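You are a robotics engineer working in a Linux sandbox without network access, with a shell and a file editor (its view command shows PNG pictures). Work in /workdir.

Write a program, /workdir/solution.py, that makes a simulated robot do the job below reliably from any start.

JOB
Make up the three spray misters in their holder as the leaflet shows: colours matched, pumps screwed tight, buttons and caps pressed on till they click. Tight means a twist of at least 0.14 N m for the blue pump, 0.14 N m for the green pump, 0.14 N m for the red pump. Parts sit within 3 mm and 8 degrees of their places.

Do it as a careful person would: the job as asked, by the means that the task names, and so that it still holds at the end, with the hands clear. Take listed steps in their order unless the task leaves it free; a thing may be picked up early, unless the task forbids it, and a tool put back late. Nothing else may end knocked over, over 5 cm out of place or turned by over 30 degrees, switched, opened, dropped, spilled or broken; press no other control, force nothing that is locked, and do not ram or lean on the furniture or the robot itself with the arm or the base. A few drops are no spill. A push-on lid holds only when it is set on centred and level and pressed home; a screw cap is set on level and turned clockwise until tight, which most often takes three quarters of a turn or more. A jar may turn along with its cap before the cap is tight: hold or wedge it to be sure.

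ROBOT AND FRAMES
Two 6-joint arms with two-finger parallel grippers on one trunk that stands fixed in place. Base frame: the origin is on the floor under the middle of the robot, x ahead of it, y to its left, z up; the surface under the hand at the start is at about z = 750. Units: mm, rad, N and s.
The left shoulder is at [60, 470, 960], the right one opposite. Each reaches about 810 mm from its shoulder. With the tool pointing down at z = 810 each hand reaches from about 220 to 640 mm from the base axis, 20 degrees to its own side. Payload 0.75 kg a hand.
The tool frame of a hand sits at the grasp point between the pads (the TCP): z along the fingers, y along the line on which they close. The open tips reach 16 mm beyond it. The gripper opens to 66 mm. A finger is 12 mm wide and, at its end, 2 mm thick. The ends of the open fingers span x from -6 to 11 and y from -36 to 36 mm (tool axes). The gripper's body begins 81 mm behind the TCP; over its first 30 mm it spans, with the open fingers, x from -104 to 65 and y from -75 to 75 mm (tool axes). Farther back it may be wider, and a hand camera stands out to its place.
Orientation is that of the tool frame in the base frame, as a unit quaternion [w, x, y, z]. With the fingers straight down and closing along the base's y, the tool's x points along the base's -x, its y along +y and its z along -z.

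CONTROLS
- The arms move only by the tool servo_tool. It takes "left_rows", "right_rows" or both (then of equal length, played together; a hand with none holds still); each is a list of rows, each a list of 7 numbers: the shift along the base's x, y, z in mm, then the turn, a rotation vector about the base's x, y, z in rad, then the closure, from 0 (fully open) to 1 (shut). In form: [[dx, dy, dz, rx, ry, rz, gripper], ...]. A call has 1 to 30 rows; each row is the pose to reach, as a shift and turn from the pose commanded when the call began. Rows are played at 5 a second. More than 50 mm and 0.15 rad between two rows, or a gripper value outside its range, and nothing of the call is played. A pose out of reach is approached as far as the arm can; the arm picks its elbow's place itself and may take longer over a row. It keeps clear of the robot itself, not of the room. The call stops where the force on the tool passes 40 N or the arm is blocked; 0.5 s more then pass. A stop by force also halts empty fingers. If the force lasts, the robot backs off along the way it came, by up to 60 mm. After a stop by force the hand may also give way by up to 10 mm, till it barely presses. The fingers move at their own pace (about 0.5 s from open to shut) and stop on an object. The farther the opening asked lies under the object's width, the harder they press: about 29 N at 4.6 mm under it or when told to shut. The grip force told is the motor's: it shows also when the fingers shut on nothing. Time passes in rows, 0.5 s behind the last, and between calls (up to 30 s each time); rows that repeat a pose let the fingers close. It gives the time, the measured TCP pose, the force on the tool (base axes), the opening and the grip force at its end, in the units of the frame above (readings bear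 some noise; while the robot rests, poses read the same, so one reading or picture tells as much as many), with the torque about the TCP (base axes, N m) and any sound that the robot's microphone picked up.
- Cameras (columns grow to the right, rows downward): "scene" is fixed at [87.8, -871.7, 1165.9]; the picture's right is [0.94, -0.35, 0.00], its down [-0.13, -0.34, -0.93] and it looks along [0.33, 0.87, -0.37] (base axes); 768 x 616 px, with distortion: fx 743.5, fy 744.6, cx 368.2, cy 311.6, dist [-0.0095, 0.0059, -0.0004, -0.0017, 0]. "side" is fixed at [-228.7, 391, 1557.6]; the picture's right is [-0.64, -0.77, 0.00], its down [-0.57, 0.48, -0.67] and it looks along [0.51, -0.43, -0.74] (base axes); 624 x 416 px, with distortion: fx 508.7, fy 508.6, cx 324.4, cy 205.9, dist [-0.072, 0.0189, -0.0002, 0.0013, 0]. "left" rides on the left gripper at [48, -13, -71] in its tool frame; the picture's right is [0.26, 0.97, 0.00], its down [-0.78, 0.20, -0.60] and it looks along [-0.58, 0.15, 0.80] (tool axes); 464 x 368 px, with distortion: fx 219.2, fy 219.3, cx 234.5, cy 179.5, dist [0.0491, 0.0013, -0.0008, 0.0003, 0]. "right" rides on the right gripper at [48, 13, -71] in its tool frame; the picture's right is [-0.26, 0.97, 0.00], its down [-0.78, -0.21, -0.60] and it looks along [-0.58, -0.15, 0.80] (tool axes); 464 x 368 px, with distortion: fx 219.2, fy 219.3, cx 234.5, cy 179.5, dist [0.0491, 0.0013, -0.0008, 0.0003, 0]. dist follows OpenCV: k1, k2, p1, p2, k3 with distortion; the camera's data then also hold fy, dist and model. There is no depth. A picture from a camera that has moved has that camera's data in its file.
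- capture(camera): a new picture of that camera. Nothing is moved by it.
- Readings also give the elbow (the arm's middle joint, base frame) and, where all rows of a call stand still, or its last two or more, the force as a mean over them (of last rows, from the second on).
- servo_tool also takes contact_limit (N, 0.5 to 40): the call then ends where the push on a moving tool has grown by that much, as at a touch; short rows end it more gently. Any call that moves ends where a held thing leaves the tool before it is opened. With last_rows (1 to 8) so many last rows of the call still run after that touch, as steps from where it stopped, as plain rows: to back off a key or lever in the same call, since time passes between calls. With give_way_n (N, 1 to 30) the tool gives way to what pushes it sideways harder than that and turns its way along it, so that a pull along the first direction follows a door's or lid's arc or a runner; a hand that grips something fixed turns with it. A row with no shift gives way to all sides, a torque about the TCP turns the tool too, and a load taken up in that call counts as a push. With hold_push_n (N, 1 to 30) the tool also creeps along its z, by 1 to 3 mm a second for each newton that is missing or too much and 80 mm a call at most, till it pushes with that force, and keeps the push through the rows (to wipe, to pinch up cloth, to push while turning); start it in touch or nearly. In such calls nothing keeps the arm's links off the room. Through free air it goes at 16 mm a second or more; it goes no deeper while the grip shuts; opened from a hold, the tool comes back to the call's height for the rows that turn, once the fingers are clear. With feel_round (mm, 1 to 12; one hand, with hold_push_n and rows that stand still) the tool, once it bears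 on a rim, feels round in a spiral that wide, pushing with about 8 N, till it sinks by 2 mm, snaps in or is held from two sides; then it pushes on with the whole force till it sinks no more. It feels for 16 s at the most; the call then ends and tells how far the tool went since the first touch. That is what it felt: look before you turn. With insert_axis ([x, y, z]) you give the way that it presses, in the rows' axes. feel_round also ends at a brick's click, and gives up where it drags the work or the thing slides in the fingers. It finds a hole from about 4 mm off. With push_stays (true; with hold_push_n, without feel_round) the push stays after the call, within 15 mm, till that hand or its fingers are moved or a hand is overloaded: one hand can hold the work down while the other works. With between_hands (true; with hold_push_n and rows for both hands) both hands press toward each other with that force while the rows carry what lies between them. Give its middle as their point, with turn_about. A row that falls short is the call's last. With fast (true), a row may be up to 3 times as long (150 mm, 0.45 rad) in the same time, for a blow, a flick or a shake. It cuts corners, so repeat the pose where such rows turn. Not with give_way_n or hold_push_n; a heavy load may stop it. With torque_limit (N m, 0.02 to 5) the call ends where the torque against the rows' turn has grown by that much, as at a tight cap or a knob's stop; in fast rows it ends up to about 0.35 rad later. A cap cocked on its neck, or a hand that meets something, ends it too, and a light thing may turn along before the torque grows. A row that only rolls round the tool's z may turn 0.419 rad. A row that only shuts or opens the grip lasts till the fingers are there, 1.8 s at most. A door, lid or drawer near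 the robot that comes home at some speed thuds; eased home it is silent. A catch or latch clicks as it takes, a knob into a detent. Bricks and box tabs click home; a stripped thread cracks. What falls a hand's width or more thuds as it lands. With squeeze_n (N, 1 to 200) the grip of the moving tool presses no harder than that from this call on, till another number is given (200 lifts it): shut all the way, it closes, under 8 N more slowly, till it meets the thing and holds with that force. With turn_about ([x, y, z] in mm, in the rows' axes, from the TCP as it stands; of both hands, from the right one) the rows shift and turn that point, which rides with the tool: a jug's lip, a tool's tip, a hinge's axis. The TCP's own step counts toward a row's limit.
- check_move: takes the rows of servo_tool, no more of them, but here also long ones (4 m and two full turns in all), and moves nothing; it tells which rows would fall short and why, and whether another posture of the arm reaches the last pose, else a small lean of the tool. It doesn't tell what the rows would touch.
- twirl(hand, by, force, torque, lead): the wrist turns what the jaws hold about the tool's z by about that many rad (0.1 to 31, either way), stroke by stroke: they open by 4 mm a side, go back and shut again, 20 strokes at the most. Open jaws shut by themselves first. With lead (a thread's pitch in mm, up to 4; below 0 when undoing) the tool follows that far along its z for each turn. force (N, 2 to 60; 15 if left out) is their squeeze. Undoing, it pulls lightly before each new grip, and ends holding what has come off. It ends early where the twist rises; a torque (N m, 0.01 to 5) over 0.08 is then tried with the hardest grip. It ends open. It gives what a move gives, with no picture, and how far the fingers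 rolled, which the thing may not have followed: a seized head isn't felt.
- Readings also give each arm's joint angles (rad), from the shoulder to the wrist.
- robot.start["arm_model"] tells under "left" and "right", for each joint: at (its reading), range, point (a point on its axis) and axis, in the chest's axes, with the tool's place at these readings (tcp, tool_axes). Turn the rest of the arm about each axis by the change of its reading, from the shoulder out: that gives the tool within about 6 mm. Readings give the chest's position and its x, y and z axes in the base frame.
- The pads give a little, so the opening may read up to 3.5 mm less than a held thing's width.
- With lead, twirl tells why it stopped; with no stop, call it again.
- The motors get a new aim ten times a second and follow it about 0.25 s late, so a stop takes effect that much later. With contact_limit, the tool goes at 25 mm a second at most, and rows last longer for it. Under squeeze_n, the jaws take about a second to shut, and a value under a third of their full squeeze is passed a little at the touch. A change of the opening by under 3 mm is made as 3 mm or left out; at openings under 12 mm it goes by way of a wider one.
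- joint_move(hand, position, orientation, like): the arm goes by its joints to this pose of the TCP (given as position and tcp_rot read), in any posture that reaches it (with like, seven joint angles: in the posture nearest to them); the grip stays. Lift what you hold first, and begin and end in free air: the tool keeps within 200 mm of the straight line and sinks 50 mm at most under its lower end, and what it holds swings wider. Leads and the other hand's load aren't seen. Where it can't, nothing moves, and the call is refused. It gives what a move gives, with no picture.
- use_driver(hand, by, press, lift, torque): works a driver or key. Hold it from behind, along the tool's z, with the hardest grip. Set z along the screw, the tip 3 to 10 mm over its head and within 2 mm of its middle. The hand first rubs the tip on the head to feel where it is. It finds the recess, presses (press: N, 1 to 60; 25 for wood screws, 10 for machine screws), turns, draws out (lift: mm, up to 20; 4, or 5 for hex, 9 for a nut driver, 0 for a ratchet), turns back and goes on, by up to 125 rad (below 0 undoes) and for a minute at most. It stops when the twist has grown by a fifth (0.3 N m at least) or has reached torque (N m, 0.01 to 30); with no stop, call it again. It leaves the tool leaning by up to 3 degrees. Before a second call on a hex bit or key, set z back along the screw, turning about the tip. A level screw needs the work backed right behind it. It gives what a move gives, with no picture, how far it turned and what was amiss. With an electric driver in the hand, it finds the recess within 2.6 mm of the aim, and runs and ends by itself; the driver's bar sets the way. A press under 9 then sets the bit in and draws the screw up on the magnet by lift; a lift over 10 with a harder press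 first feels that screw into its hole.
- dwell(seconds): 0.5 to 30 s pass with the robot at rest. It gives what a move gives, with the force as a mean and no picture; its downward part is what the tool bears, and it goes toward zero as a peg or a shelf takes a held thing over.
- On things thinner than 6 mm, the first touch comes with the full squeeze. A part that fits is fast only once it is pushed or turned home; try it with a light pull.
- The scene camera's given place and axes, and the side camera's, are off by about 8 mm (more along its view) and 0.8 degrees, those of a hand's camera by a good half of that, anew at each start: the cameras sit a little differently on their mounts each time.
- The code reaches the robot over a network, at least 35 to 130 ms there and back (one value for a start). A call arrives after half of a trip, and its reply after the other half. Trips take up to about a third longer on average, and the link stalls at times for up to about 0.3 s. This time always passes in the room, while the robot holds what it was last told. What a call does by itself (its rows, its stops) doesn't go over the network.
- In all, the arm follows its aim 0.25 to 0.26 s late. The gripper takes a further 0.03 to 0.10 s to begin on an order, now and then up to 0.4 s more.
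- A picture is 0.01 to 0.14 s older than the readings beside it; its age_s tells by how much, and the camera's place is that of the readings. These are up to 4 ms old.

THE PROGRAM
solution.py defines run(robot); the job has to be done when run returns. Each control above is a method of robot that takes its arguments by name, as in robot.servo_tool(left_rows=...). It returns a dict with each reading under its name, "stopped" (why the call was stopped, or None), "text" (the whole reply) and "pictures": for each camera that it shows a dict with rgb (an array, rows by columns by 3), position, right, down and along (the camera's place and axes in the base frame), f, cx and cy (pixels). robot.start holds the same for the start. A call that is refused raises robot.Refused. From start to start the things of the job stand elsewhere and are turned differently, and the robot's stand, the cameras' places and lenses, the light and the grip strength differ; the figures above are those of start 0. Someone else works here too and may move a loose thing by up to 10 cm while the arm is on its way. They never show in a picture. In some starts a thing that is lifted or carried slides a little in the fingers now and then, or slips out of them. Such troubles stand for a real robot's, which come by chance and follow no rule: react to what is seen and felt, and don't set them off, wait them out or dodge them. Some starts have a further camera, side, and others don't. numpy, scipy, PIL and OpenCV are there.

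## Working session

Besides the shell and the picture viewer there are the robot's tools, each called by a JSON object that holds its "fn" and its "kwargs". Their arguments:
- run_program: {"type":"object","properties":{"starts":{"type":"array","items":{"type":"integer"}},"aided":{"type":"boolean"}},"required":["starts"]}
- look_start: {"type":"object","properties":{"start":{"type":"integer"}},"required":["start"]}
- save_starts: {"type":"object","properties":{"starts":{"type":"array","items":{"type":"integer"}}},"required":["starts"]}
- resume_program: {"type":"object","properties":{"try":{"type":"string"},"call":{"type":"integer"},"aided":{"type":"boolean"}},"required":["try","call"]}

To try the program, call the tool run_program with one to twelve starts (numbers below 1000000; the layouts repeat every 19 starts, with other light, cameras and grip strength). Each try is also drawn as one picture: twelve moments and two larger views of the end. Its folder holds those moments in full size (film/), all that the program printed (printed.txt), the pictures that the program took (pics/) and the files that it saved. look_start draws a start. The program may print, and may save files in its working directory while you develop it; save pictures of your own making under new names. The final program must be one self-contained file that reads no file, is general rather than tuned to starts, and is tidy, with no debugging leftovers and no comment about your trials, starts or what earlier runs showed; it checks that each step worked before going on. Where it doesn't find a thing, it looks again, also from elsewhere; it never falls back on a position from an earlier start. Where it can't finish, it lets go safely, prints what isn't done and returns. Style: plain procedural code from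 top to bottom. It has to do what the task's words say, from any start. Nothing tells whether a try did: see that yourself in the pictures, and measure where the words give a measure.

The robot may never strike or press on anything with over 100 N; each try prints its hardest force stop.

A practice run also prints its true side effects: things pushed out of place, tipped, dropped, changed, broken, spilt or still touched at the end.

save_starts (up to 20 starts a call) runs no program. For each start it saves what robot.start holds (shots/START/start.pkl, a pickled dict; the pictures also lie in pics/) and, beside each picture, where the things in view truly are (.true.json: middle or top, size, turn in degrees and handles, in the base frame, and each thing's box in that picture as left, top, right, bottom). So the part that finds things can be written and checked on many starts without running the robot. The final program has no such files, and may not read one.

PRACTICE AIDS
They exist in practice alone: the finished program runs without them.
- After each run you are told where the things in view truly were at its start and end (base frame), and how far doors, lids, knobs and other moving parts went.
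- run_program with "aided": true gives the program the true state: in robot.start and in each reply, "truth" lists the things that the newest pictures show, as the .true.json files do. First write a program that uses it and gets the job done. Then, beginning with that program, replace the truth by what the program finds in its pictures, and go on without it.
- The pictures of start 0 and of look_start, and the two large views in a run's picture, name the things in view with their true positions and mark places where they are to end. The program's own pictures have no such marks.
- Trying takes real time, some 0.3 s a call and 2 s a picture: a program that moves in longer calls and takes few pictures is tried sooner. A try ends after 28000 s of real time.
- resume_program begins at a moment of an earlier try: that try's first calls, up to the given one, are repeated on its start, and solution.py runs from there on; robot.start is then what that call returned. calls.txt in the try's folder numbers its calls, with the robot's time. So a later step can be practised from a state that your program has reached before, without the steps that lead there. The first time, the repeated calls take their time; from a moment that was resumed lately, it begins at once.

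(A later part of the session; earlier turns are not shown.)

{"fn": "run_program", "kwargs": {"starts": [39,41,42,43,44,47,49,50,53,54,55,65], "aided": true}}

```text
start 39: the program ran to its end; ended at 1511 s after 1311 calls; force stops 0; side effects: none; picture: runs/022_start39/film.png
truly, at the start (base frame, mm): bottle holder middle [434.0, 24.0, 767.0], turned 102.0 degrees; blue bottle middle [463.0, 282.0, 814.0], turned -77.0 degrees; blue neck ring middle [357.0, 349.0, 758.0], turned -85.0 degrees; dip tube middle [490.0, -260.0, 818.0], turned -92.0 degrees; green bottle middle [449.0, 434.0, 814.0], turned -91.0 degrees; green neck ring middle [363.0, 279.0, 758.0], turned -85.0 degrees; dip tube middle [488.0, -320.0, 818.0], turned -92.0 degrees; red bottle middle [456.0, 358.0, 814.0], turned -82.0 degrees; red neck ring middle [350.0, 418.0, 758.0], turned -85.0 degrees; dip tube middle [486.0, -380.0, 818.0], turned -92.0 degrees; blue pump middle [435.0, -248.0, 772.0], turned -92.0 degrees; spray button middle [387.0, -247.0, 761.0], turned -92.0 degrees; dust cap middle [343.0, -267.0, 769.0], turned -92.0 degrees; green pump middle [430.0, -388.0, 772.0], turned -92.0 degrees; spray button middle [385.0, -307.0, 761.0], turned -92.0 degrees; dust cap middle [340.0, -327.0, 769.0], turned -92.0 degrees
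truly, at the end (base frame, mm): bottle holder middle [329.0, -19.0, 767.0], turned 124.0 degrees; blue bottle middle [382.0, -104.0, 822.0], turned -55.0 degrees; blue neck ring middle [382.0, -105.0, 860.0], turned -155.0 degrees; dip tube middle [268.0, 60.0, 827.0], turned -71.0 degrees; green bottle middle [325.0, -21.0, 822.0], turned 124.0 degrees; green neck ring middle [325.0, -21.0, 860.0], turned -113.0 degrees; dip tube middle [325.0, -21.0, 827.0], turned -48.0 degrees; red bottle middle [268.0, 61.0, 822.0], turned -57.0 degrees; red neck ring middle [268.0, 60.0, 860.0], turned -139.0 degrees; dip tube middle [381.0, -104.0, 827.0], turned -67.0 degrees; blue pump middle [382.0, -104.0, 886.0], turned -37.0 degrees; spray button middle [325.0, -21.0, 905.0], turned -71.0 degrees; dust cap middle [268.0, 61.0, 902.0], turned -57.0 degrees; green pump middle [325.0, -21.0, 886.0], turned -43.0 degrees; spray button middle [268.0, 61.0, 905.0], turned -118.0 degrees; dust cap middle [325.0, -21.0, 902.0], turned -56.0 degrees
blue ring: it has been moved
The three misters are made up.
calls 1311 real 1902

start 41: the program ran to its end; ended at 1981 s after 1537 calls; force stops 2, the hardest at 40 N; side effects: none; picture: runs/022_start41/film.png
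truly, at the start (base frame, mm): bottle holder middle [486.0, -103.0, 767.0], turned 35.0 degrees; blue bottle middle [567.0, 187.0, 814.0], turned -77.0 degrees; blue neck ring middle [461.0, 255.0, 758.0], turned -85.0 degrees; dip tube middle [603.0, -323.0, 818.0], turned -94.0 degrees; green bottle middle [555.0, 338.0, 814.0], turned -91.0 degrees; green neck ring middle [467.0, 185.0, 758.0], turned -85.0 degrees; dip tube middle [599.0, -382.0, 818.0], turned -94.0 degrees; red bottle middle [561.0, 263.0, 814.0], turned -82.0 degrees; red neck ring middle [455.0, 324.0, 758.0], turned -85.0 degrees; dip tube middle [595.0, -442.0, 818.0], turned -94.0 degrees; blue pump middle [549.0, -309.0, 772.0], turned -94.0 degrees; spray button middle [501.0, -305.0, 761.0], turned -94.0 degrees; dust cap middle [456.0, -324.0, 769.0], turned -94.0 degrees; green pump middle [539.0, -448.0, 772.0], turned -94.0 degrees; spray button middle [497.0, -365.0, 761.0], turned -94.0 degrees; dust cap middle [451.0, -384.0, 769.0], turned -94.0 degrees
truly, at the end (base frame, mm): bottle holder middle [353.0, -127.0, 767.0], turned 93.0 degrees; blue bottle middle [354.0, -227.0, 822.0], turned -89.0 degrees; blue neck ring middle [354.0, -228.0, 860.0], turned -132.0 degrees; dip tube middle [342.0, -27.0, 827.0], turned -59.0 degrees; green bottle middle [348.0, -127.0, 822.0], turned -87.0 degrees; green neck ring middle [348.0, -127.0, 860.0], turned -126.0 degrees; dip tube middle [348.0, -128.0, 827.0], turned -8.0 degrees; red bottle middle [342.0, -28.0, 822.0], turned -88.0 degrees; red neck ring middle [342.0, -27.0, 860.0], turned -130.0 degrees; dip tube middle [354.0, -228.0, 827.0], turned -64.0 degrees; blue pump middle [354.0, -227.0, 886.0], turned -47.0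 degrees; spray button middle [502.0, -307.0, 757.0], turned -157.0 degrees; dust cap middle [455.0, -336.0, 776.0], turned -91.0 degrees; green pump middle [348.0, -127.0, 886.0], turned -41.0 degrees; spray button middle [342.0, -28.0, 905.0], turned -46.0 degrees; dust cap middle [453.0, -398.0, 776.0], turned -90.0 degrees
blue button: stopped in row 1 (right hand): the force on the tool passed its limit at 40 N (the readings are from after the stop); the commanded pose is now the measured one
blue button: stopped in row 1 (right hand): the force on the tool passed its limit at 40 N (the readings are from after the stop); the commanded pose is now the measured one
blue button: it is not where it was
blue button: it is not where it was
blue button: it is not to be found
blue button: it is not where it was
blue button: it is not where it was
gave up at the blue button
Not done: blue button, red cap, green cap, blue cap
calls 1537 real 2235

start 42: the program ran to its end; ended at 1460 s after 1241 calls; force stops 0; side effects: none; picture: runs/022_start42/film.png
truly, at the start (base frame, mm): bottle holder middle [382.0, -30.0, 767.0], turned 150.0 degrees; blue bottle middle [449.0, 184.0, 814.0], turned -80.0 degrees; blue neck ring middle [346.0, 255.0, 758.0], turned -88.0 degrees; dip tube middle [485.0, -271.0, 818.0], turned -94.0 degrees; green bottle middle [442.0, 336.0, 814.0], turned -94.0 degrees; green neck ring middle [349.0, 185.0, 758.0], turned -88.0 degrees; dip tube middle [481.0, -331.0, 818.0], turned -94.0 degrees; red bottle middle [446.0, 260.0, 814.0], turned -85.0 degrees; red neck ring middle [343.0, 325.0, 758.0], turned -88.0 degrees; dip tube middle [477.0, -391.0, 818.0], turned -94.0 degrees; blue pump middle [430.0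, -258.0, 772.0], turned -94.0 degrees; spray button middle [382.0, -255.0, 761.0], turned -94.0 degrees; dust cap middle [337.0, -274.0, 769.0], turned -94.0 degrees; green pump middle [422.0, -398.0, 772.0], turned -94.0 degrees; spray button middle [379.0, -315.0, 761.0], turned -94.0 degrees; dust cap middle [333.0, -334.0, 769.0], turned -94.0 degrees
truly, at the end (base frame, mm): bottle holder middle [355.0, -76.0, 767.0], turned 149.0 degrees; blue bottle middle [439.0, -132.0, 822.0], turned -33.0 degrees; blue neck ring middle [440.0, -132.0, 860.0], turned -144.0 degrees; dip tube middle [439.0, -132.0, 827.0], turned -80.0 degrees; green bottle middle [353.0, -80.0, 822.0], turned 148.0 degrees; green neck ring middle [353.0, -80.0, 860.0], turned -114.0 degrees; dip tube middle [353.0, -81.0, 827.0], turned -68.0 degrees; red bottle middle [267.0, -29.0, 822.0], turned 148.0 degrees; red neck ring middle [267.0, -29.0, 860.0], turned -124.0 degrees; dip tube middle [267.0, -29.0, 827.0], turned -42.0 degrees; blue pump middle [439.0, -132.0, 886.0], turned -47.0 degrees; spray button middle [439.0, -132.0, 905.0], turned -90.0 degrees; dust cap middle [439.0, -132.0, 902.0], turned -87.0 degrees; green pump middle [353.0, -80.0, 886.0], turned -47.0 degrees; spray button middle [353.0, -80.0, 905.0], turned -58.0 degrees; dust cap middle [353.0, -80.0, 902.0], turned -65.0 degrees
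green ring: it has been moved
green pump: the arm has fallen short
The three misters are made up.
calls 1241 real 1854

start 43: the program ran to its end; ended at 1505 s after 1283 calls; force stops 0; side effects: none; picture: runs/022_start43/film.png
truly, at the start (base frame, mm): bottle holder middle [336.0, -64.0, 767.0], turned -128.0 degrees; blue bottle middle [424.0, 176.0, 814.0], turned -84.0 degrees; blue neck ring middle [326.0, 255.0, 758.0], turned -92.0 degrees; dip tube middle [432.0, -377.0, 818.0], turned -87.0 degrees; green bottle middle [428.0, 328.0, 814.0], turned -98.0 degrees; green neck ring middle [324.0, 185.0, 758.0], turned -92.0 degrees; dip tube middle [435.0, -437.0, 818.0], turned -87.0 degrees; red bottle middle [426.0, 252.0, 814.0], turned -89.0 degrees; red neck ring middle [328.0, 325.0, 758.0], turned -92.0 degrees; dip tube middle [438.0, -497.0, 818.0], turned -87.0 degrees; blue pump middle [377.0, -370.0, 772.0], turned -87.0 degrees; spray button middle [329.0, -372.0, 761.0], turned -87.0 degrees; dust cap middle [286.0, -396.0, 769.0], turned -87.0 degrees; green pump middle [383.0, -510.0, 772.0], turned -87.0 degrees; spray button middle [332.0, -432.0, 761.0], turned -87.0 degrees; dust cap middle [289.0, -456.0, 769.0], turned -87.0 degrees
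truly, at the end (base frame, mm): bottle holder middle [286.0, -63.0, 767.0], turned -116.0 degrees; blue bottle middle [334.0, 26.0, 822.0], turned -116.0 degrees; blue neck ring middle [334.0, 26.0, 860.0], turned -112.0 degrees; dip tube middle [291.0, -64.0, 827.0], turned -45.0 degrees; green bottle middle [291.0, -64.0, 822.0], turned -116.0 degrees; green neck ring middle [291.0, -63.0, 860.0], turned -113.0 degrees; dip tube middle [334.0, 25.0, 827.0], turned -31.0 degrees; red bottle middle [247.0, -155.0, 822.0], turned -116.0 degrees; red neck ring middle [247.0, -156.0, 860.0], turned -112.0 degrees; dip tube middle [247.0, -155.0, 827.0], turned -26.0 degrees; blue pump middle [334.0, 26.0, 886.0], turned -25.0 degrees; spray button middle [247.0, -155.0, 905.0], turned -50.0 degrees; dust cap middle [291.0, -64.0, 902.0], turned -46.0 degrees; green pump middle [291.0, -64.0, 886.0], turned -33.0 degrees; spray button middle [334.0, 26.0, 905.0], turned -28.0 degrees; dust cap middle [334.0, 26.0, 902.0], turned 108.0 degrees
red ring: it has been moved
The three misters are made up.
calls 1283 real 1913

start 44: the program ran to its end; ended at 1492 s after 1267 calls; force stops 0; side effects: none; picture: runs/022_start44/film.png
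truly, at the start (base frame, mm): bottle holder middle [396.0, -73.0, 767.0], turned -102.0 degrees; blue bottle middle [472.0, 176.0, 814.0], turned -85.0 degrees; blue neck ring middle [376.0, 257.0, 758.0], turned -93.0 degrees; dip tube middle [483.0, -372.0, 818.0], turned -95.0 degrees; green bottle middle [480.0, 328.0, 814.0], turned -99.0 degrees; green neck ring middle [373.0, 187.0, 758.0], turned -93.0 degrees; dip tube middle [477.0, -432.0, 818.0], turned -95.0 degrees; red bottle middle [476.0, 252.0, 814.0], turned -90.0 degrees; red neck ring middle [380.0, 327.0, 758.0], turned -93.0 degrees; dip tube middle [472.0, -491.0, 818.0], turned -95.0 degrees; blue pump middle [429.0, -357.0, 772.0], turned -95.0 degrees; spray button middle [381.0, -353.0, 761.0], turned -95.0 degrees; dust cap middle [335.0, -371.0, 769.0], turned -95.0 degrees; green pump middle [416.0, -496.0, 772.0], turned -95.0 degrees; spray button middle [376.0, -412.0, 761.0], turned -95.0 degrees; dust cap middle [330.0, -430.0, 769.0], turned -95.0 degrees
truly, at the end (base frame, mm): bottle holder middle [335.0, -71.0, 767.0], turned -78.0 degrees; blue bottle middle [320.0, 28.0, 822.0], turned -79.0 degrees; blue neck ring middle [319.0, 29.0, 860.0], turned -116.0 degrees; dip tube middle [319.0, 28.0, 827.0], turned -43.0 degrees; green bottle middle [340.0, -70.0, 822.0], turned -79.0 degrees; green neck ring middle [341.0, -71.0, 860.0], turned -110.0 degrees; dip tube middle [340.0, -70.0, 827.0], turned -55.0 degrees; red bottle middle [361.0, -168.0, 822.0], turned -79.0 degrees; red neck ring middle [362.0, -168.0, 860.0], turned -150.0 degrees; dip tube middle [361.0, -167.0, 827.0], turned -52.0 degrees; blue pump middle [320.0, 28.0, 886.0], turned -22.0 degrees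; spray button middle [320.0, 28.0, 905.0], turned -60.0 degrees; dust cap middle [320.0, 28.0, 902.0], turned -54.0 degrees; green pump middle [340.0, -70.0, 886.0], turned -31.0 degrees; spray button middle [340.0, -70.0, 905.0], turned -41.0 degrees; dust cap middle [340.0, -70.0, 902.0], turned -48.0 degrees
The three misters are made up.
calls 1267 real 1867

start 47: the program ran to its end; ended at 2623 s after 2239 calls; force stops 0; side effects: none; picture: runs/022_start47/film.png
truly, at the start (base frame, mm): bottle holder middle [343.0, -5.0, 767.0], turned -131.0 degrees; blue bottle middle [420.0, 267.0, 814.0], turned -80.0 degrees; blue neck ring middle [317.0, 339.0, 758.0], turned -88.0 degrees; dip tube middle [426.0, -232.0, 818.0], turned -87.0 degrees; green bottle middle [414.0, 419.0, 814.0], turned -94.0 degrees; green neck ring middle [320.0, 269.0, 758.0], turned -88.0 degrees; dip tube middle [429.0, -291.0, 818.0], turned -87.0 degrees; red bottle middle [417.0, 343.0, 814.0], turned -85.0 degrees; red neck ring middle [314.0, 409.0, 758.0], turned -88.0 degrees; dip tube middle [432.0, -351.0, 818.0], turned -87.0 degrees; blue pump middle [370.0, -224.0, 772.0], turned -87.0 degrees; spray button middle [322.0, -227.0, 761.0], turned -87.0 degrees; dust cap middle [280.0, -251.0, 769.0], turned -87.0 degrees; green pump middle [378.0, -364.0, 772.0], turned -87.0 degrees; spray button middle [325.0, -287.0, 761.0], turned -87.0 degrees; dust cap middle [283.0, -311.0, 769.0], turned -87.0 degrees
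truly, at the end (base frame, mm): bottle holder middle [299.0, 6.0, 767.0], turned -58.0 degrees; blue bottle middle [250.0, 93.0, 822.0], turned -58.0 degrees; blue neck ring middle [250.0, 93.0, 860.0], turned -126.0 degrees; dip tube middle [303.0, 9.0, 827.0], turned -46.0 degrees; green bottle middle [304.0, 8.0, 822.0], turned -58.0 degrees; green neck ring middle [303.0, 8.0, 860.0], turned -122.0 degrees; dip tube middle [357.0, -75.0, 827.0], turned -58.0 degrees; red bottle middle [357.0, -76.0, 822.0], turned -60.0 degrees; red neck ring middle [357.0, -76.0, 860.0], turned -142.0 degrees; dip tube middle [250.0, 93.0, 827.0], turned -34.0 degrees; blue pump middle [250.0, 93.0, 886.0], turned -31.0 degrees; spray button middle [250.0, 93.0, 905.0], turned -67.0 degrees; dust cap middle [357.0, -76.0, 902.0], turned -74.0 degrees; green pump middle [304.0, 8.0, 886.0], turned -36.0 degrees; spray button middle [304.0, 8.0, 905.0], turned -63.0 degrees; dust cap middle [250.0, 93.0, 902.0], turned -48.0 degrees
holder: the arm has fallen short
red bottle: it does not go onto its seat
red bottle: it does not go onto its seat
red bottle: it does not go onto its seat
red bottle: it does not go onto its seat
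The three misters are made up.
calls 2239 real 3235

start 49: the program ran to its end; ended at 1764 s after 1507 calls; force stops 2, the hardest at 49 N; side effects: none; picture: runs/022_start49/film.png
truly, at the start (base frame, mm): bottle holder middle [369.0, -67.0, 767.0], turned -96.0 degrees; blue bottle middle [414.0, 161.0, 814.0], turned -84.0 degrees; blue neck ring middle [316.0, 240.0, 758.0], turned -92.0 degrees; dip tube middle [442.0, -385.0, 818.0], turned -97.0 degrees; green bottle middle [418.0, 313.0, 814.0], turned -98.0 degrees; green neck ring middle [314.0, 170.0, 758.0], turned -92.0 degrees; dip tube middle [434.0, -445.0, 818.0], turned -97.0 degrees; red bottle middle [416.0, 237.0, 814.0], turned -89.0 degrees; red neck ring middle [318.0, 310.0, 758.0], turned -92.0 degrees; dip tube middle [426.0, -504.0, 818.0], turned -97.0 degrees; blue pump middle [389.0, -368.0, 772.0], turned -97.0 degrees; spray button middle [341.0, -362.0, 761.0], turned -97.0 degrees; dust cap middle [294.0, -378.0, 769.0], turned -97.0 degrees; green pump middle [370.0, -507.0, 772.0], turned -97.0 degrees; spray button middle [333.0, -422.0, 761.0], turned -97.0 degrees; dust cap middle [287.0, -438.0, 769.0], turned -97.0 degrees
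truly, at the end (base frame, mm): bottle holder middle [327.0, -76.0, 767.0], turned -81.0 degrees; blue bottle middle [317.0, 24.0, 822.0], turned -83.0 degrees; blue neck ring middle [316.0, 24.0, 860.0], turned -110.0 degrees; dip tube middle [316.0, 24.0, 827.0], turned -48.0 degrees; green bottle middle [332.0, -75.0, 822.0], turned -82.0 degrees; green neck ring middle [332.0, -74.0, 860.0], turned -100.0 degrees; dip tube middle [332.0, -74.0, 827.0], turned -44.0 degrees; red bottle middle [347.0, -174.0, 822.0], turned -84.0 degrees; red neck ring middle [347.0, -175.0, 860.0], turned -133.0 degrees; dip tube middle [347.0, -175.0, 827.0], turned -46.0 degrees; blue pump middle [317.0, 24.0, 886.0], turned -18.0 degrees; spray button middle [315.0, -382.0, 757.0], turned -85.0 degrees; dust cap middle [312.0, -397.0, 771.0], turned 99.0 degrees; green pump middle [332.0, -75.0, 886.0], turned -32.0 degrees; spray button middle [317.0, 24.0, 905.0], turned -24.0 degrees; dust cap middle [278.0, -483.0, 776.0], turned -95.0 degrees
red bottle: it does not go onto its seat
blue button: stopped in row 1 (right hand): the force on the tool passed its limit at 49 N (the readings are from after the stop); the commanded pose is now the measured one
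blue button: stopped in row 1 (right hand): the force on the tool passed its limit at 40 N (the readings are from after the stop); the commanded pose is now the measured one
blue button: it is not where it was
green button: something is in the way of the hand
green button: something is in the way of the hand
red button: it is not where it was
red button: it has been moved
red button: it is not where it was
red button: it is not where it was
red button: it is not where it was
red button: it is not where it was
red button: it is not where it was
gave up at the red button
Not done: red button, red cap, green cap, blue cap
calls 1507 real 2316

start 50: the program ran to its end; ended at 1646 s after 1404 calls; force stops 0; side effects: none; picture: runs/022_start50/film.png
truly, at the start (base frame, mm): bottle holder middle [457.0, -7.0, 767.0], turned 72.0 degrees; blue bottle middle [522.0, 227.0, 814.0], turned -80.0 degrees; blue neck ring middle [419.0, 299.0, 758.0], turned -88.0 degrees; dip tube middle [543.0, -276.0, 818.0], turned -97.0 degrees; green bottle middle [516.0, 379.0, 814.0], turned -94.0 degrees; green neck ring middle [422.0, 229.0, 758.0], turned -88.0 degrees; dip tube middle [536.0, -336.0, 818.0], turned -97.0 degrees; red bottle middle [519.0, 303.0, 814.0], turned -85.0 degrees; red neck ring middle [416.0, 369.0, 758.0], turned -88.0 degrees; dip tube middle [529.0, -396.0, 818.0], turned -97.0 degrees; blue pump middle [490.0, -260.0, 772.0], turned -97.0 degrees; spray button middle [442.0, -255.0, 761.0], turned -97.0 degrees; dust cap middle [396.0, -271.0, 769.0], turned -97.0 degrees; green pump middle [473.0, -399.0, 772.0], turned -97.0 degrees; spray button middle [435.0, -314.0, 761.0], turned -97.0 degrees; dust cap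 middle [389.0, -331.0, 769.0], turned -97.0 degrees
truly, at the end (base frame, mm): bottle holder middle [329.0, -67.0, 767.0], turned 76.0 degrees; blue bottle middle [299.0, -163.0, 822.0], turned 75.0 degrees; blue neck ring middle [299.0, -163.0, 860.0], turned 1.0 degrees; dip tube middle [348.0, 31.0, 827.0], turned -68.0 degrees; green bottle middle [324.0, -66.0, 822.0], turned -105.0 degrees; green neck ring middle [325.0, -65.0, 860.0], turned -117.0 degrees; dip tube middle [324.0, -66.0, 827.0], turned -60.0 degrees; red bottle middle [348.0, 31.0, 822.0], turned -106.0 degrees; red neck ring middle [348.0, 30.0, 860.0], turned -125.0 degrees; dip tube middle [299.0, -164.0, 827.0], turned -57.0 degrees; blue pump middle [299.0, -163.0, 886.0], turned -48.0 degrees; spray button middle [324.0, -66.0, 905.0], turned -79.0 degrees; dust cap middle [348.0, 31.0, 902.0], turned -74.0 degrees; green pump middle [324.0, -66.0, 886.0], turned -55.0 degrees; spray button middle [348.0, 31.0, 905.0], turned -27.0 degrees; dust cap middle [299.0, -163.0, 902.0], turned -71.0 degrees
The three misters are made up.
calls 1404 real 2132

start 53: the program ran to its end; ended at 967 s after 687 calls; force stops 0; side effects: none; picture: runs/022_start53/film.png
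truly, at the start (base frame, mm): bottle holder middle [407.0, 94.0, 767.0], turned 131.0 degrees; blue bottle middle [464.0, 316.0, 814.0], turned -80.0 degrees; blue neck ring middle [361.0, 388.0, 758.0], turned -88.0 degrees; dip tube middle [486.0, -174.0, 818.0], turned -89.0 degrees; green bottle middle [458.0, 468.0, 814.0], turned -94.0 degrees; green neck ring middle [364.0, 318.0, 758.0], turned -88.0 degrees; dip tube middle [488.0, -234.0, 818.0], turned -89.0 degrees; red bottle middle [461.0, 392.0, 814.0], turned -85.0 degrees; red neck ring middle [358.0, 458.0, 758.0], turned -88.0 degrees; dip tube middle [489.0, -294.0, 818.0], turned -89.0 degrees; blue pump middle [431.0, -166.0, 772.0], turned -89.0 degrees; spray button middle [383.0, -166.0, 761.0], turned -89.0 degrees; dust cap middle [340.0, -189.0, 769.0], turned -89.0 degrees; green pump middle [434.0, -306.0, 772.0], turned -89.0 degrees; spray button middle [384.0, -226.0, 761.0], turned -89.0 degrees; dust cap middle [341.0, -249.0, 769.0], turned -89.0 degrees
truly, at the end (base frame, mm): bottle holder middle [319.0, 48.0, 767.0], turned 123.0 degrees; blue bottle middle [370.0, -38.0, 822.0], turned -56.0 degrees; blue neck ring middle [361.0, 388.0, 758.0], turned -88.0 degrees; dip tube middle [486.0, -174.0, 818.0], turned -89.0 degrees; green bottle middle [385.0, 132.0, 785.0], turned -130.0 degrees; green neck ring middle [364.0, 318.0, 758.0], turned -88.0 degrees; dip tube middle [488.0, -234.0, 818.0], turned -89.0 degrees; red bottle middle [469.0, 309.0, 778.0], turned 117.0 degrees; red neck ring middle [358.0, 458.0, 758.0], turned -88.0 degrees; dip tube middle [489.0, -294.0, 818.0], turned -89.0 degrees; blue pump middle [431.0, -166.0, 772.0], turned -89.0 degrees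; spray button middle [383.0, -166.0, 761.0], turned -89.0 degrees; dust cap middle [340.0, -189.0, 769.0], turned -89.0 degrees; green pump middle [434.0, -306.0, 772.0], turned -89.0 degrees; spray button middle [384.0, -226.0, 761.0], turned -89.0 degrees; dust cap middle [341.0, -249.0, 769.0], turned -89.0 degrees
green bottle: it is not to be seen on its seat
green bottle: it is not to be found
green bottle: it is not to be found
green bottle: it is not to be found
green bottle: it is not to be found
green bottle: it is not to be found
green bottle: it is not to be found
gave up at the green bottle
Not done: red bottle, green bottle, red ring, green ring, blue ring, red tube, green tube, blue tube, red pump, green pump, blue pump, red button, green button, blue button, red cap, green cap, blue cap
calls 687 real 1064

start 54: the program ran to its end; ended at 1659 s after 1344 calls; force stops 0; side effects: none; picture: runs/022_start54/film.png
truly, at the start (base frame, mm): bottle holder middle [345.0, -39.0, 767.0], turned -142.0 degrees; blue bottle middle [399.0, 179.0, 814.0], turned -84.0 degrees; blue neck ring middle [302.0, 259.0, 758.0], turned -92.0 degrees; dip tube middle [424.0, -331.0, 818.0], turned -82.0 degrees; green bottle middle [405.0, 331.0, 814.0], turned -98.0 degrees; green neck ring middle [299.0, 189.0, 758.0], turned -92.0 degrees; dip tube middle [432.0, -390.0, 818.0], turned -82.0 degrees; red bottle middle [402.0, 255.0, 814.0], turned -89.0 degrees; red neck ring middle [305.0, 329.0, 758.0], turned -92.0 degrees; dip tube middle [440.0, -450.0, 818.0], turned -82.0 degrees; blue pump middle [368.0, -328.0, 772.0], turned -82.0 degrees; spray button middle [321.0, -334.0, 761.0], turned -82.0 degrees; dust cap middle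 [280.0, -362.0, 769.0], turned -82.0 degrees; green pump middle [387.0, -467.0, 772.0], turned -82.0 degrees; spray button middle [329.0, -394.0, 761.0], turned -82.0 degrees; dust cap middle [288.0, -421.0, 769.0], turned -82.0 degrees
truly, at the end (base frame, mm): bottle holder middle [263.0, -56.0, 767.0], turned -105.0 degrees; blue bottle middle [293.0, 39.0, 822.0], turned -104.0 degrees; blue neck ring middle [294.0, 39.0, 860.0], turned -107.0 degrees; dip tube middle [293.0, 40.0, 827.0], turned -51.0 degrees; green bottle middle [268.0, -57.0, 822.0], turned 74.0 degrees; green neck ring middle [268.0, -57.0, 860.0], turned -169.0 degrees; dip tube middle [268.0, -57.0, 827.0], turned -22.0 degrees; red bottle middle [242.0, -154.0, 822.0], turned 74.0 degrees; red neck ring middle [242.0, -154.0, 860.0], turned -143.0 degrees; dip tube middle [242.0, -154.0, 827.0], turned -26.0 degrees; blue pump middle [293.0, 39.0, 886.0], turned -26.0 degrees; spray button middle [268.0, -57.0, 905.0], turned -54.0 degrees; dust cap middle [293.0, 39.0, 902.0], turned -46.0 degrees; green pump middle [268.0, -57.0, 886.0], turned -11.0 degrees; spray button middle [293.0, 39.0, 905.0], turned -26.0 degrees; dust cap middle [268.0, -57.0, 902.0], turned -31.0 degrees
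The three misters are made up.
calls 1344 real 2088

start 55: the program ran to its end; ended at 1656 s after 1460 calls; force stops 0; side effects: none; picture: runs/022_start55/film.png
truly, at the start (base frame, mm): bottle holder middle [379.0, 28.0, 767.0], turned -100.0 degrees; blue bottle middle [404.0, 297.0, 814.0], turned -86.0 degrees; blue neck ring middle [310.0, 379.0, 758.0], turned -94.0 degrees; dip tube middle [437.0, -256.0, 818.0], turned -93.0 degrees; green bottle middle [415.0, 448.0, 814.0], turned -100.0 degrees; green neck ring middle [305.0, 309.0, 758.0], turned -94.0 degrees; dip tube middle [434.0, -316.0, 818.0], turned -93.0 degrees; red bottle middle [409.0, 372.0, 814.0], turned -91.0 degrees; red neck ring middle [314.0, 449.0, 758.0], turned -94.0 degrees; dip tube middle [430.0, -376.0, 818.0], turned -93.0 degrees; blue pump middle [383.0, -243.0, 772.0], turned -93.0 degrees; spray button middle [335.0, -240.0, 761.0], turned -93.0 degrees; dust cap middle [290.0, -260.0, 769.0], turned -93.0 degrees; green pump middle [375.0, -383.0, 772.0], turned -93.0 degrees; spray button middle [332.0, -300.0, 761.0], turned -93.0 degrees; dust cap middle [286.0, -320.0, 769.0], turned -93.0 degrees
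truly, at the end (base frame, mm): bottle holder middle [305.0, -19.0, 767.0], turned -57.0 degrees; blue bottle middle [255.0, 68.0, 822.0], turned -59.0 degrees; blue neck ring middle [256.0, 68.0, 860.0], turned -140.0 degrees; dip tube middle [255.0, 68.0, 827.0], turned -67.0 degrees; green bottle middle [310.0, -16.0, 822.0], turned 122.0 degrees; green neck ring middle [310.0, -17.0, 860.0], turned -123.0 degrees; dip tube middle [310.0, -16.0, 827.0], turned -57.0 degrees; red bottle middle [365.0, -100.0, 822.0], turned -58.0 degrees; red neck ring middle [365.0, -101.0, 860.0], turned -165.0 degrees; dip tube middle [365.0, -101.0, 827.0], turned -63.0 degrees; blue pump middle [255.0, 68.0, 886.0], turned -15.0 degrees; spray button middle [365.0, -100.0, 905.0], turned -89.0 degrees; dust cap middle [365.0, -100.0, 902.0], turned -84.0 degrees; green pump middle [310.0, -16.0, 886.0], turned -46.0 degrees; spray button middle [255.0, 68.0, 905.0], turned -65.0 degrees; dust cap middle [255.0, 68.0, 902.0], turned -80.0 degrees
The three misters are made up.
calls 1460 real 2073

start 65: the program ran to its end; ended at 1849 s after 1627 calls; force stops 0; side effects: none; picture: runs/022_start65/film.png
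truly, at the start (base frame, mm): bottle holder middle [489.0, 45.0, 767.0], turned -8.0 degrees; blue bottle middle [549.0, 298.0, 814.0], turned -80.0 degrees; blue neck ring middle [446.0, 370.0, 758.0], turned -88.0 degrees; dip tube middle [585.0, -195.0, 818.0], turned -86.0 degrees; green bottle middle [543.0, 450.0, 814.0], turned -94.0 degrees; green neck ring middle [449.0, 300.0, 758.0], turned -88.0 degrees; dip tube middle [589.0, -255.0, 818.0], turned -86.0 degrees; red bottle middle [546.0, 374.0, 814.0], turned -85.0 degrees; red neck ring middle [444.0, 440.0, 758.0], turned -88.0 degrees; dip tube middle [594.0, -315.0, 818.0], turned -86.0 degrees; blue pump middle [529.0, -190.0, 772.0], turned -86.0 degrees; spray button middle [481.0, -193.0, 761.0], turned -86.0 degrees; dust cap middle [439.0, -218.0, 769.0], turned -86.0 degrees; green pump middle [539.0, -329.0, 772.0], turned -86.0 degrees; spray button middle [486.0, -253.0, 761.0], turned -86.0 degrees; dust cap middle [443.0, -278.0, 769.0], turned -86.0 degrees
truly, at the end (base frame, mm): bottle holder middle [345.0, -71.0, 767.0], turned -92.0 degrees; blue bottle middle [354.0, 29.0, 822.0], turned -92.0 degrees; blue neck ring middle [355.0, 30.0, 860.0], turned -126.0 degrees; dip tube middle [354.0, 30.0, 827.0], turned -50.0 degrees; green bottle middle [351.0, -71.0, 822.0], turned -92.0 degrees; green neck ring middle [351.0, -70.0, 860.0], turned -124.0 degrees; dip tube middle [347.0, -172.0, 827.0], turned -73.0 degrees; red bottle middle [347.0, -171.0, 822.0], turned -93.0 degrees; red neck ring middle [346.0, -172.0, 860.0], turned -158.0 degrees; dip tube middle [351.0, -70.0, 827.0], turned -60.0 degrees; blue pump middle [354.0, 29.0, 886.0], turned -57.0 degrees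; spray button middle [354.0, 29.0, 905.0], turned -94.0 degrees; dust cap middle [354.0, 29.0, 902.0], turned -48.0 degrees; green pump middle [351.0, -71.0, 886.0], turned -49.0 degrees; spray button middle [351.0, -71.0, 905.0], turned -47.0 degrees; dust cap middle [351.0, -71.0, 902.0], turned -48.0 degrees
The three misters are made up.
calls 1627 real 2385
```

```bash
cd /workdir; ls; wc -l src/*; ls runs | tail -20; cat build.sh
```

```text
an1.py
an2.py
ba.py
ba0.pkl
ba1.pkl
ba2.py
ba3.py
build.sh
dev
e0.py
ffit.pkl
ffit.py
ke.py
ke2.py
kin.py
mont.py
ov.py
pics
plot.py
runs
shots
solution.py
src
src_v1
src_v2
src_v3
src_v4
start0
top.py
tr.py
v
vis.py
vis0.py
  104 src/a_geo.py
  133 src/b_est.py
  223 src/c_vis.py
  243 src/d_look.py
  207 src/e_move.py
  154 src/f_survey.py
  353 src/g_ops.py
  142 src/h_holder.py
  172 src/i_job.py
 1731 total
020_start22
020_start34
020_start46
020_start51
021_start22
021_start34
021_start46
021_start51
022_start39
022_start41
022_start42
022_start43
022_start44
022_start47
022_start49
022_start50
022_start53
022_start54
022_start55
022_start65
#!/bin/bash
# usage: build.sh [dev-main]
cd /workdir
if [ -z "$1" ]; then cat src/[a-z]_*.py > solution.py; else cat src/[a-z]_*.py dev/common.py dev/$1.py > solution.py; fi
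python -c "import ast;ast.parse(open('/workdir/solution.py').read())"
```

```bash
cd /workdir; cat src/a_geo.py src/b_est.py
```

```text
"""Makes up three spray misters in their holder, guided by the two hand cameras.

Units are mm, rad and N; a pose is a 4 x 4 matrix. Every part is drawn about its upright z axis from its foot.
"""
import re
from types import SimpleNamespace as Record

import cv2
import numpy as np
from scipy.spatial.transform import Rotation

RED, GREEN, BLUE, GREY, EITHER = range(5)
COLOURS = {RED: 'red', GREEN: 'green', BLUE: 'blue'}
UP = np.array([0., 0., 1.])
TABLE, TRAY = 750., 753.8

HOLDER_SIZE, POCKET_SIZE, LABEL_SIZE = (310., 100., 34.), (51.2, 41.4), (72., 20.)
POCKET_X, POCKET_Y, LABEL_Y = {BLUE: -100., GREEN: 0., RED: 100.}, 5., -34.
BOTTLE_HALF, BOTTLE_CORNER, SLEEVE = (24.1, 19.1), 6.7, (7.8, 78.3)

# The round bodies of each part as (radius, foot, top, chamfer at the top), and its bore.
DRUMS = dict(bottle=[(11.9, 94., 120., 0.)], ring=[(17.5, 0., 9.5, .7)],
             tube=[(2.1, 0., 96., 0.), (7.4, 96., 112.5, 0.), (11.5, 112.5, 114.5, 0.)],
             pump=[(15., 0., 19., 1.3), (9.9, 19., 26.8, .3), (2., 26.8, 36.7, 0.)],
             button=[(7., 0., 14.5, .3)], cap=[(11., 0., 29., 0.)])
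BORE = dict(bottle=9.15, ring=12.75, tube=6.25)

# The inner face of a finger in the tool frame: its two tip corners, the ways of its edges from there, the pad's middle.
TIP_A, TIP_B = np.array([7.98, .75, 16.8]), np.array([-1.92, .4, 15.8])
EDGE_A, EDGE_B = np.array([.197, .45, -1.]), np.array([-.35, .094, -1.])
PAD = np.array([3., 0., 10.])
OPEN = 66.


class Setback(Exception):
    """A step has not worked."""


# ---------------------------------------------------------------- poses

def rot(w):
    return cv2.Rodrigues(np.asarray(w, float))[0]


def rotvec(R):
    return Rotation.from_matrix(R).as_rotvec()


def pose(p=(0, 0, 0), R=np.eye(3)):
    T = np.eye(4)
    T[:3, :3], T[:3, 3] = R, p
    return T


def inv(T):
    return pose(-T[:3, :3].T @ T[:3, 3], T[:3, :3].T)


def apply(T, points):
    return np.asarray(points, float) @ T[:3, :3].T + T[:3, 3]


def nudged(T, step):
    return pose(T[:3, 3] + step[:3], rot(step[3:]) @ T[:3, :3])


def between(A, B):
    """The step that takes pose A to pose B."""
    return np.r_[B[:3, 3] - A[:3, 3], rotvec(B[:3, :3] @ A[:3, :3].T)]


def raised(T, height):
    return pose(T[:3, 3] + height * UP, T[:3, :3])


def unit(v):
    return v / np.maximum(np.linalg.norm(v, axis=-1, keepdims=True), 1e-12)


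def heading(v):
    return np.arctan2(v[1], v[0])


def wrapped(angle, period=2 * np.pi):
    return (angle + period / 2) % period - period / 2


def carried(lever):
    """Turns a small step of a frame into the step of a frame fixed to it at this lever."""
    A = np.eye(6)
    A[:3, 3:] = np.cross(np.eye(3), lever).T
    return A


def both(R):
    return np.kron(np.eye(2), R)


def hand_pose(pad, azimuth, tilt=0.):
    """The tool with its pads at this point, closing level, its fingers leaning by tilt toward the azimuth."""
    R = rot(azimuth * UP) @ rot([0, np.pi - tilt, 0])
    return pose(np.asarray(pad, float) - R @ PAD, R)


# ---------------------------------------------------------------- what is known of arms and things
# One Kalman filter holds the errors of both arms' readings and the poses of all things.

JOINTS = [0, 1, 3, 4, 5, 6]
# Joint offsets, joint sag, shift and lean of the shoulder, offset of the tool, and a rest that changes with posture.
ARM_ERRORS = np.r_[[.04] * 6, [.03] * 4, [8.] * 3, [.01] * 2, [1.5] * 3, [.005] * 3, [.6] * 3, [.002] * 3]
POSTURE = slice(21, 27)
WRIST, LEAST_ELBOW = np.array([0., 0., -200.]), .4


def add_states(world, spread):
    n = len(world.cov)
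    world.cov = np.pad(world.cov, (0, len(spread)))
    world.cov[n:, n:] = np.diag(np.square(spread))
    return slice(n, n + len(spread))


def new_hand(world, name):
    start = world.robot.start
    model, lens = start['arm_model'][name], start['pictures'][name]
    chest = np.array(start['chest position'])
    tool = pose(model['tcp'] + chest, Rotation.from_matrix(np.transpose(model['tool_axes'])).as_matrix())
    axes = Rotation.from_matrix(np.transpose([lens['right'], lens['down'], lens['along']])).as_matrix()
    hand = Record(kind='hand', parent=None, name=name, tool=tool, at=np.array(model['at'])[JOINTS], range=np.array(model['range'])[JOINTS],
                  axes=unit(np.array(model['axis'])[JOINTS]), points=np.array(model['point'])[JOINTS] + chest,
                  error=np.zeros(len(ARM_ERRORS)), states=add_states(world, ARM_ERRORS), lens=lens,
                  mount=inv(tool) @ pose(lens['position'], axes), closure=0., gap=OPEN, held=None,
                  sent=tool, sag=np.zeros(6), way=0., rub=0., parked=False)
    hand.q, hand.shoulder, hand.range[2, 0] = hand.at, hand.points[1], LEAST_ELBOW
    hand.span = np.linalg.norm(apply(chain(hand, hand.range[:, 0])[0], WRIST) - hand.shoulder)
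    return hand


def chain(hand, q):
    """The tool's pose as the robot reads it at these joint angles, and its Jacobian."""
    T, axes, points = np.eye(4), [], []
    for axis, point, angle in zip(hand.axes, hand.points, q - hand.at):
        axes.append(T[:3, :3] @ axis)
        points.append(apply(T, point))
        R = rot(axis * angle)
        T = T @ pose(point - R @ point, R)
    T = T @ hand.tool
    return T, np.vstack([np.cross(axes, T[:3, 3] - points).T, np.transpose(axes)])


def true_chain(hand, q):
    """The tool's true pose at these readings, and how it changes with the arm's errors."""
    e = hand.error
    load = chain(hand, q)[1][2, 1:5] / 500
    T, J = chain(hand, q + e[:6] + np.r_[0, e[6:10] * load, 0])
    lean = rot([e[13], e[14], 0])
    tool = e[15:21] + e[POSTURE]
    T = pose(hand.shoulder + e[10:13] - lean @ hand.shoulder, lean) @ T @ pose(tool[:3], rot(tool[3:]))
    return T, np.hstack([J, J[:, 1:5] * load, carried(T[:3, 3] - hand.shoulder)[:, :5], both(T[:3, :3]), both(T[:3, :3])])


def take_readings(world, hand, reply):
    angles = np.array(reply[hand.name + '_joint angles'])[JOINTS]
    w, x, y, z = reply[hand.name + '_tcp_rot']
    T, J = chain(hand, angles)
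    miss = between(T, pose(reply[hand.name + '_position'], Rotation.from_quat([x, y, z, w]).as_matrix()))
    weight = 1 / np.r_[[.08] * 3, [8e-4] * 3] ** 2
    q = angles + np.linalg.solve(J.T * weight @ J + np.eye(6) / 5e-4 ** 2, J.T * weight @ miss)
    kept = np.exp(-np.linalg.norm(q - hand.q) / 1.5)
    rest = np.arange(len(world.cov))[hand.states][POSTURE]
    hand.error[POSTURE] *= kept
    world.cov[rest] *= kept
    world.cov[:, rest] *= kept
    world.cov[rest, rest] += (1 - kept ** 2) * ARM_ERRORS[POSTURE] ** 2
    hand.q, hand.gap, hand.force = q, reply[hand.name + '_finger_gap'], np.array(reply[hand.name + '_ft_force'])


def new_thing(world, kind, colour, T, spread, parent=None):
    """A thing lies at T in its parent's frame: the room, the holder, a bottle or a hand."""
    thing = Record(kind=kind, colour=colour, T=T, parent=parent, support=None, hits=0, misses=0, home=None, clicked=False)
    spare = world.spare.pop() if world.spare else None
    thing.states = spare or add_states(world, spread)
    reset(world, thing, T, spread, parent)
    world.things.append(thing)
    return thing


def forget(world, thing):
    world.things[:] = [t for t in world.things if t is not thing]
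    world.spare.append(thing.states)


def reset(world, thing, T, spread, parent):
    thing.T, thing.parent = T, parent
    world.cov[thing.states] = world.cov[:, thing.states] = 0
    loosen(world, thing, spread)


def loosen(world, thing, spread):
    world.cov[thing.states, thing.states] += np.diag(np.square(spread))


def locate(world, thing):
    """A thing's pose in the room, and how it changes with the filter's states."""
    F = np.zeros((6, len(world.cov)))
    if thing is None:
        return np.eye(4), F
    if thing.kind == 'hand':
        T, F[:, thing.states] = true_chain(thing, thing.q)
        return T, F
    base, F = locate(world, thing.parent)
    T = base @ thing.T
    F = carried(T[:3, 3] - base[:3, 3]) @ F
    F[:, thing.states] += both(base[:3, :3])
    return T, F


def place_of(thing):
    if thing is None:
        return np.eye(4)
    return true_chain(thing, thing.q)[0] if thing.kind == 'hand' else place_of(thing.parent) @ thing.T


def correct(world, change):
    for hand in world.hands:
        hand.error += change[hand.states]
    for thing in world.things:
        thing.T = nudged(thing.T, change[thing.states])


def stand_upright(world, thing, height):
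    """Tells the filter that a thing stands upright at this height in its parent."""
    states = np.arange(thing.states.start + 2, thing.states.start + 5)
    gain = world.cov[:, states] @ np.linalg.inv(world.cov[np.ix_(states, states)] + np.diag(np.square([.3, .003, .003])))
    world.cov = world.cov - gain @ world.cov[states]
    correct(world, gain @ [height - thing.T[2, 3], *np.cross(thing.T[:3, 2], UP)[:2]])
```

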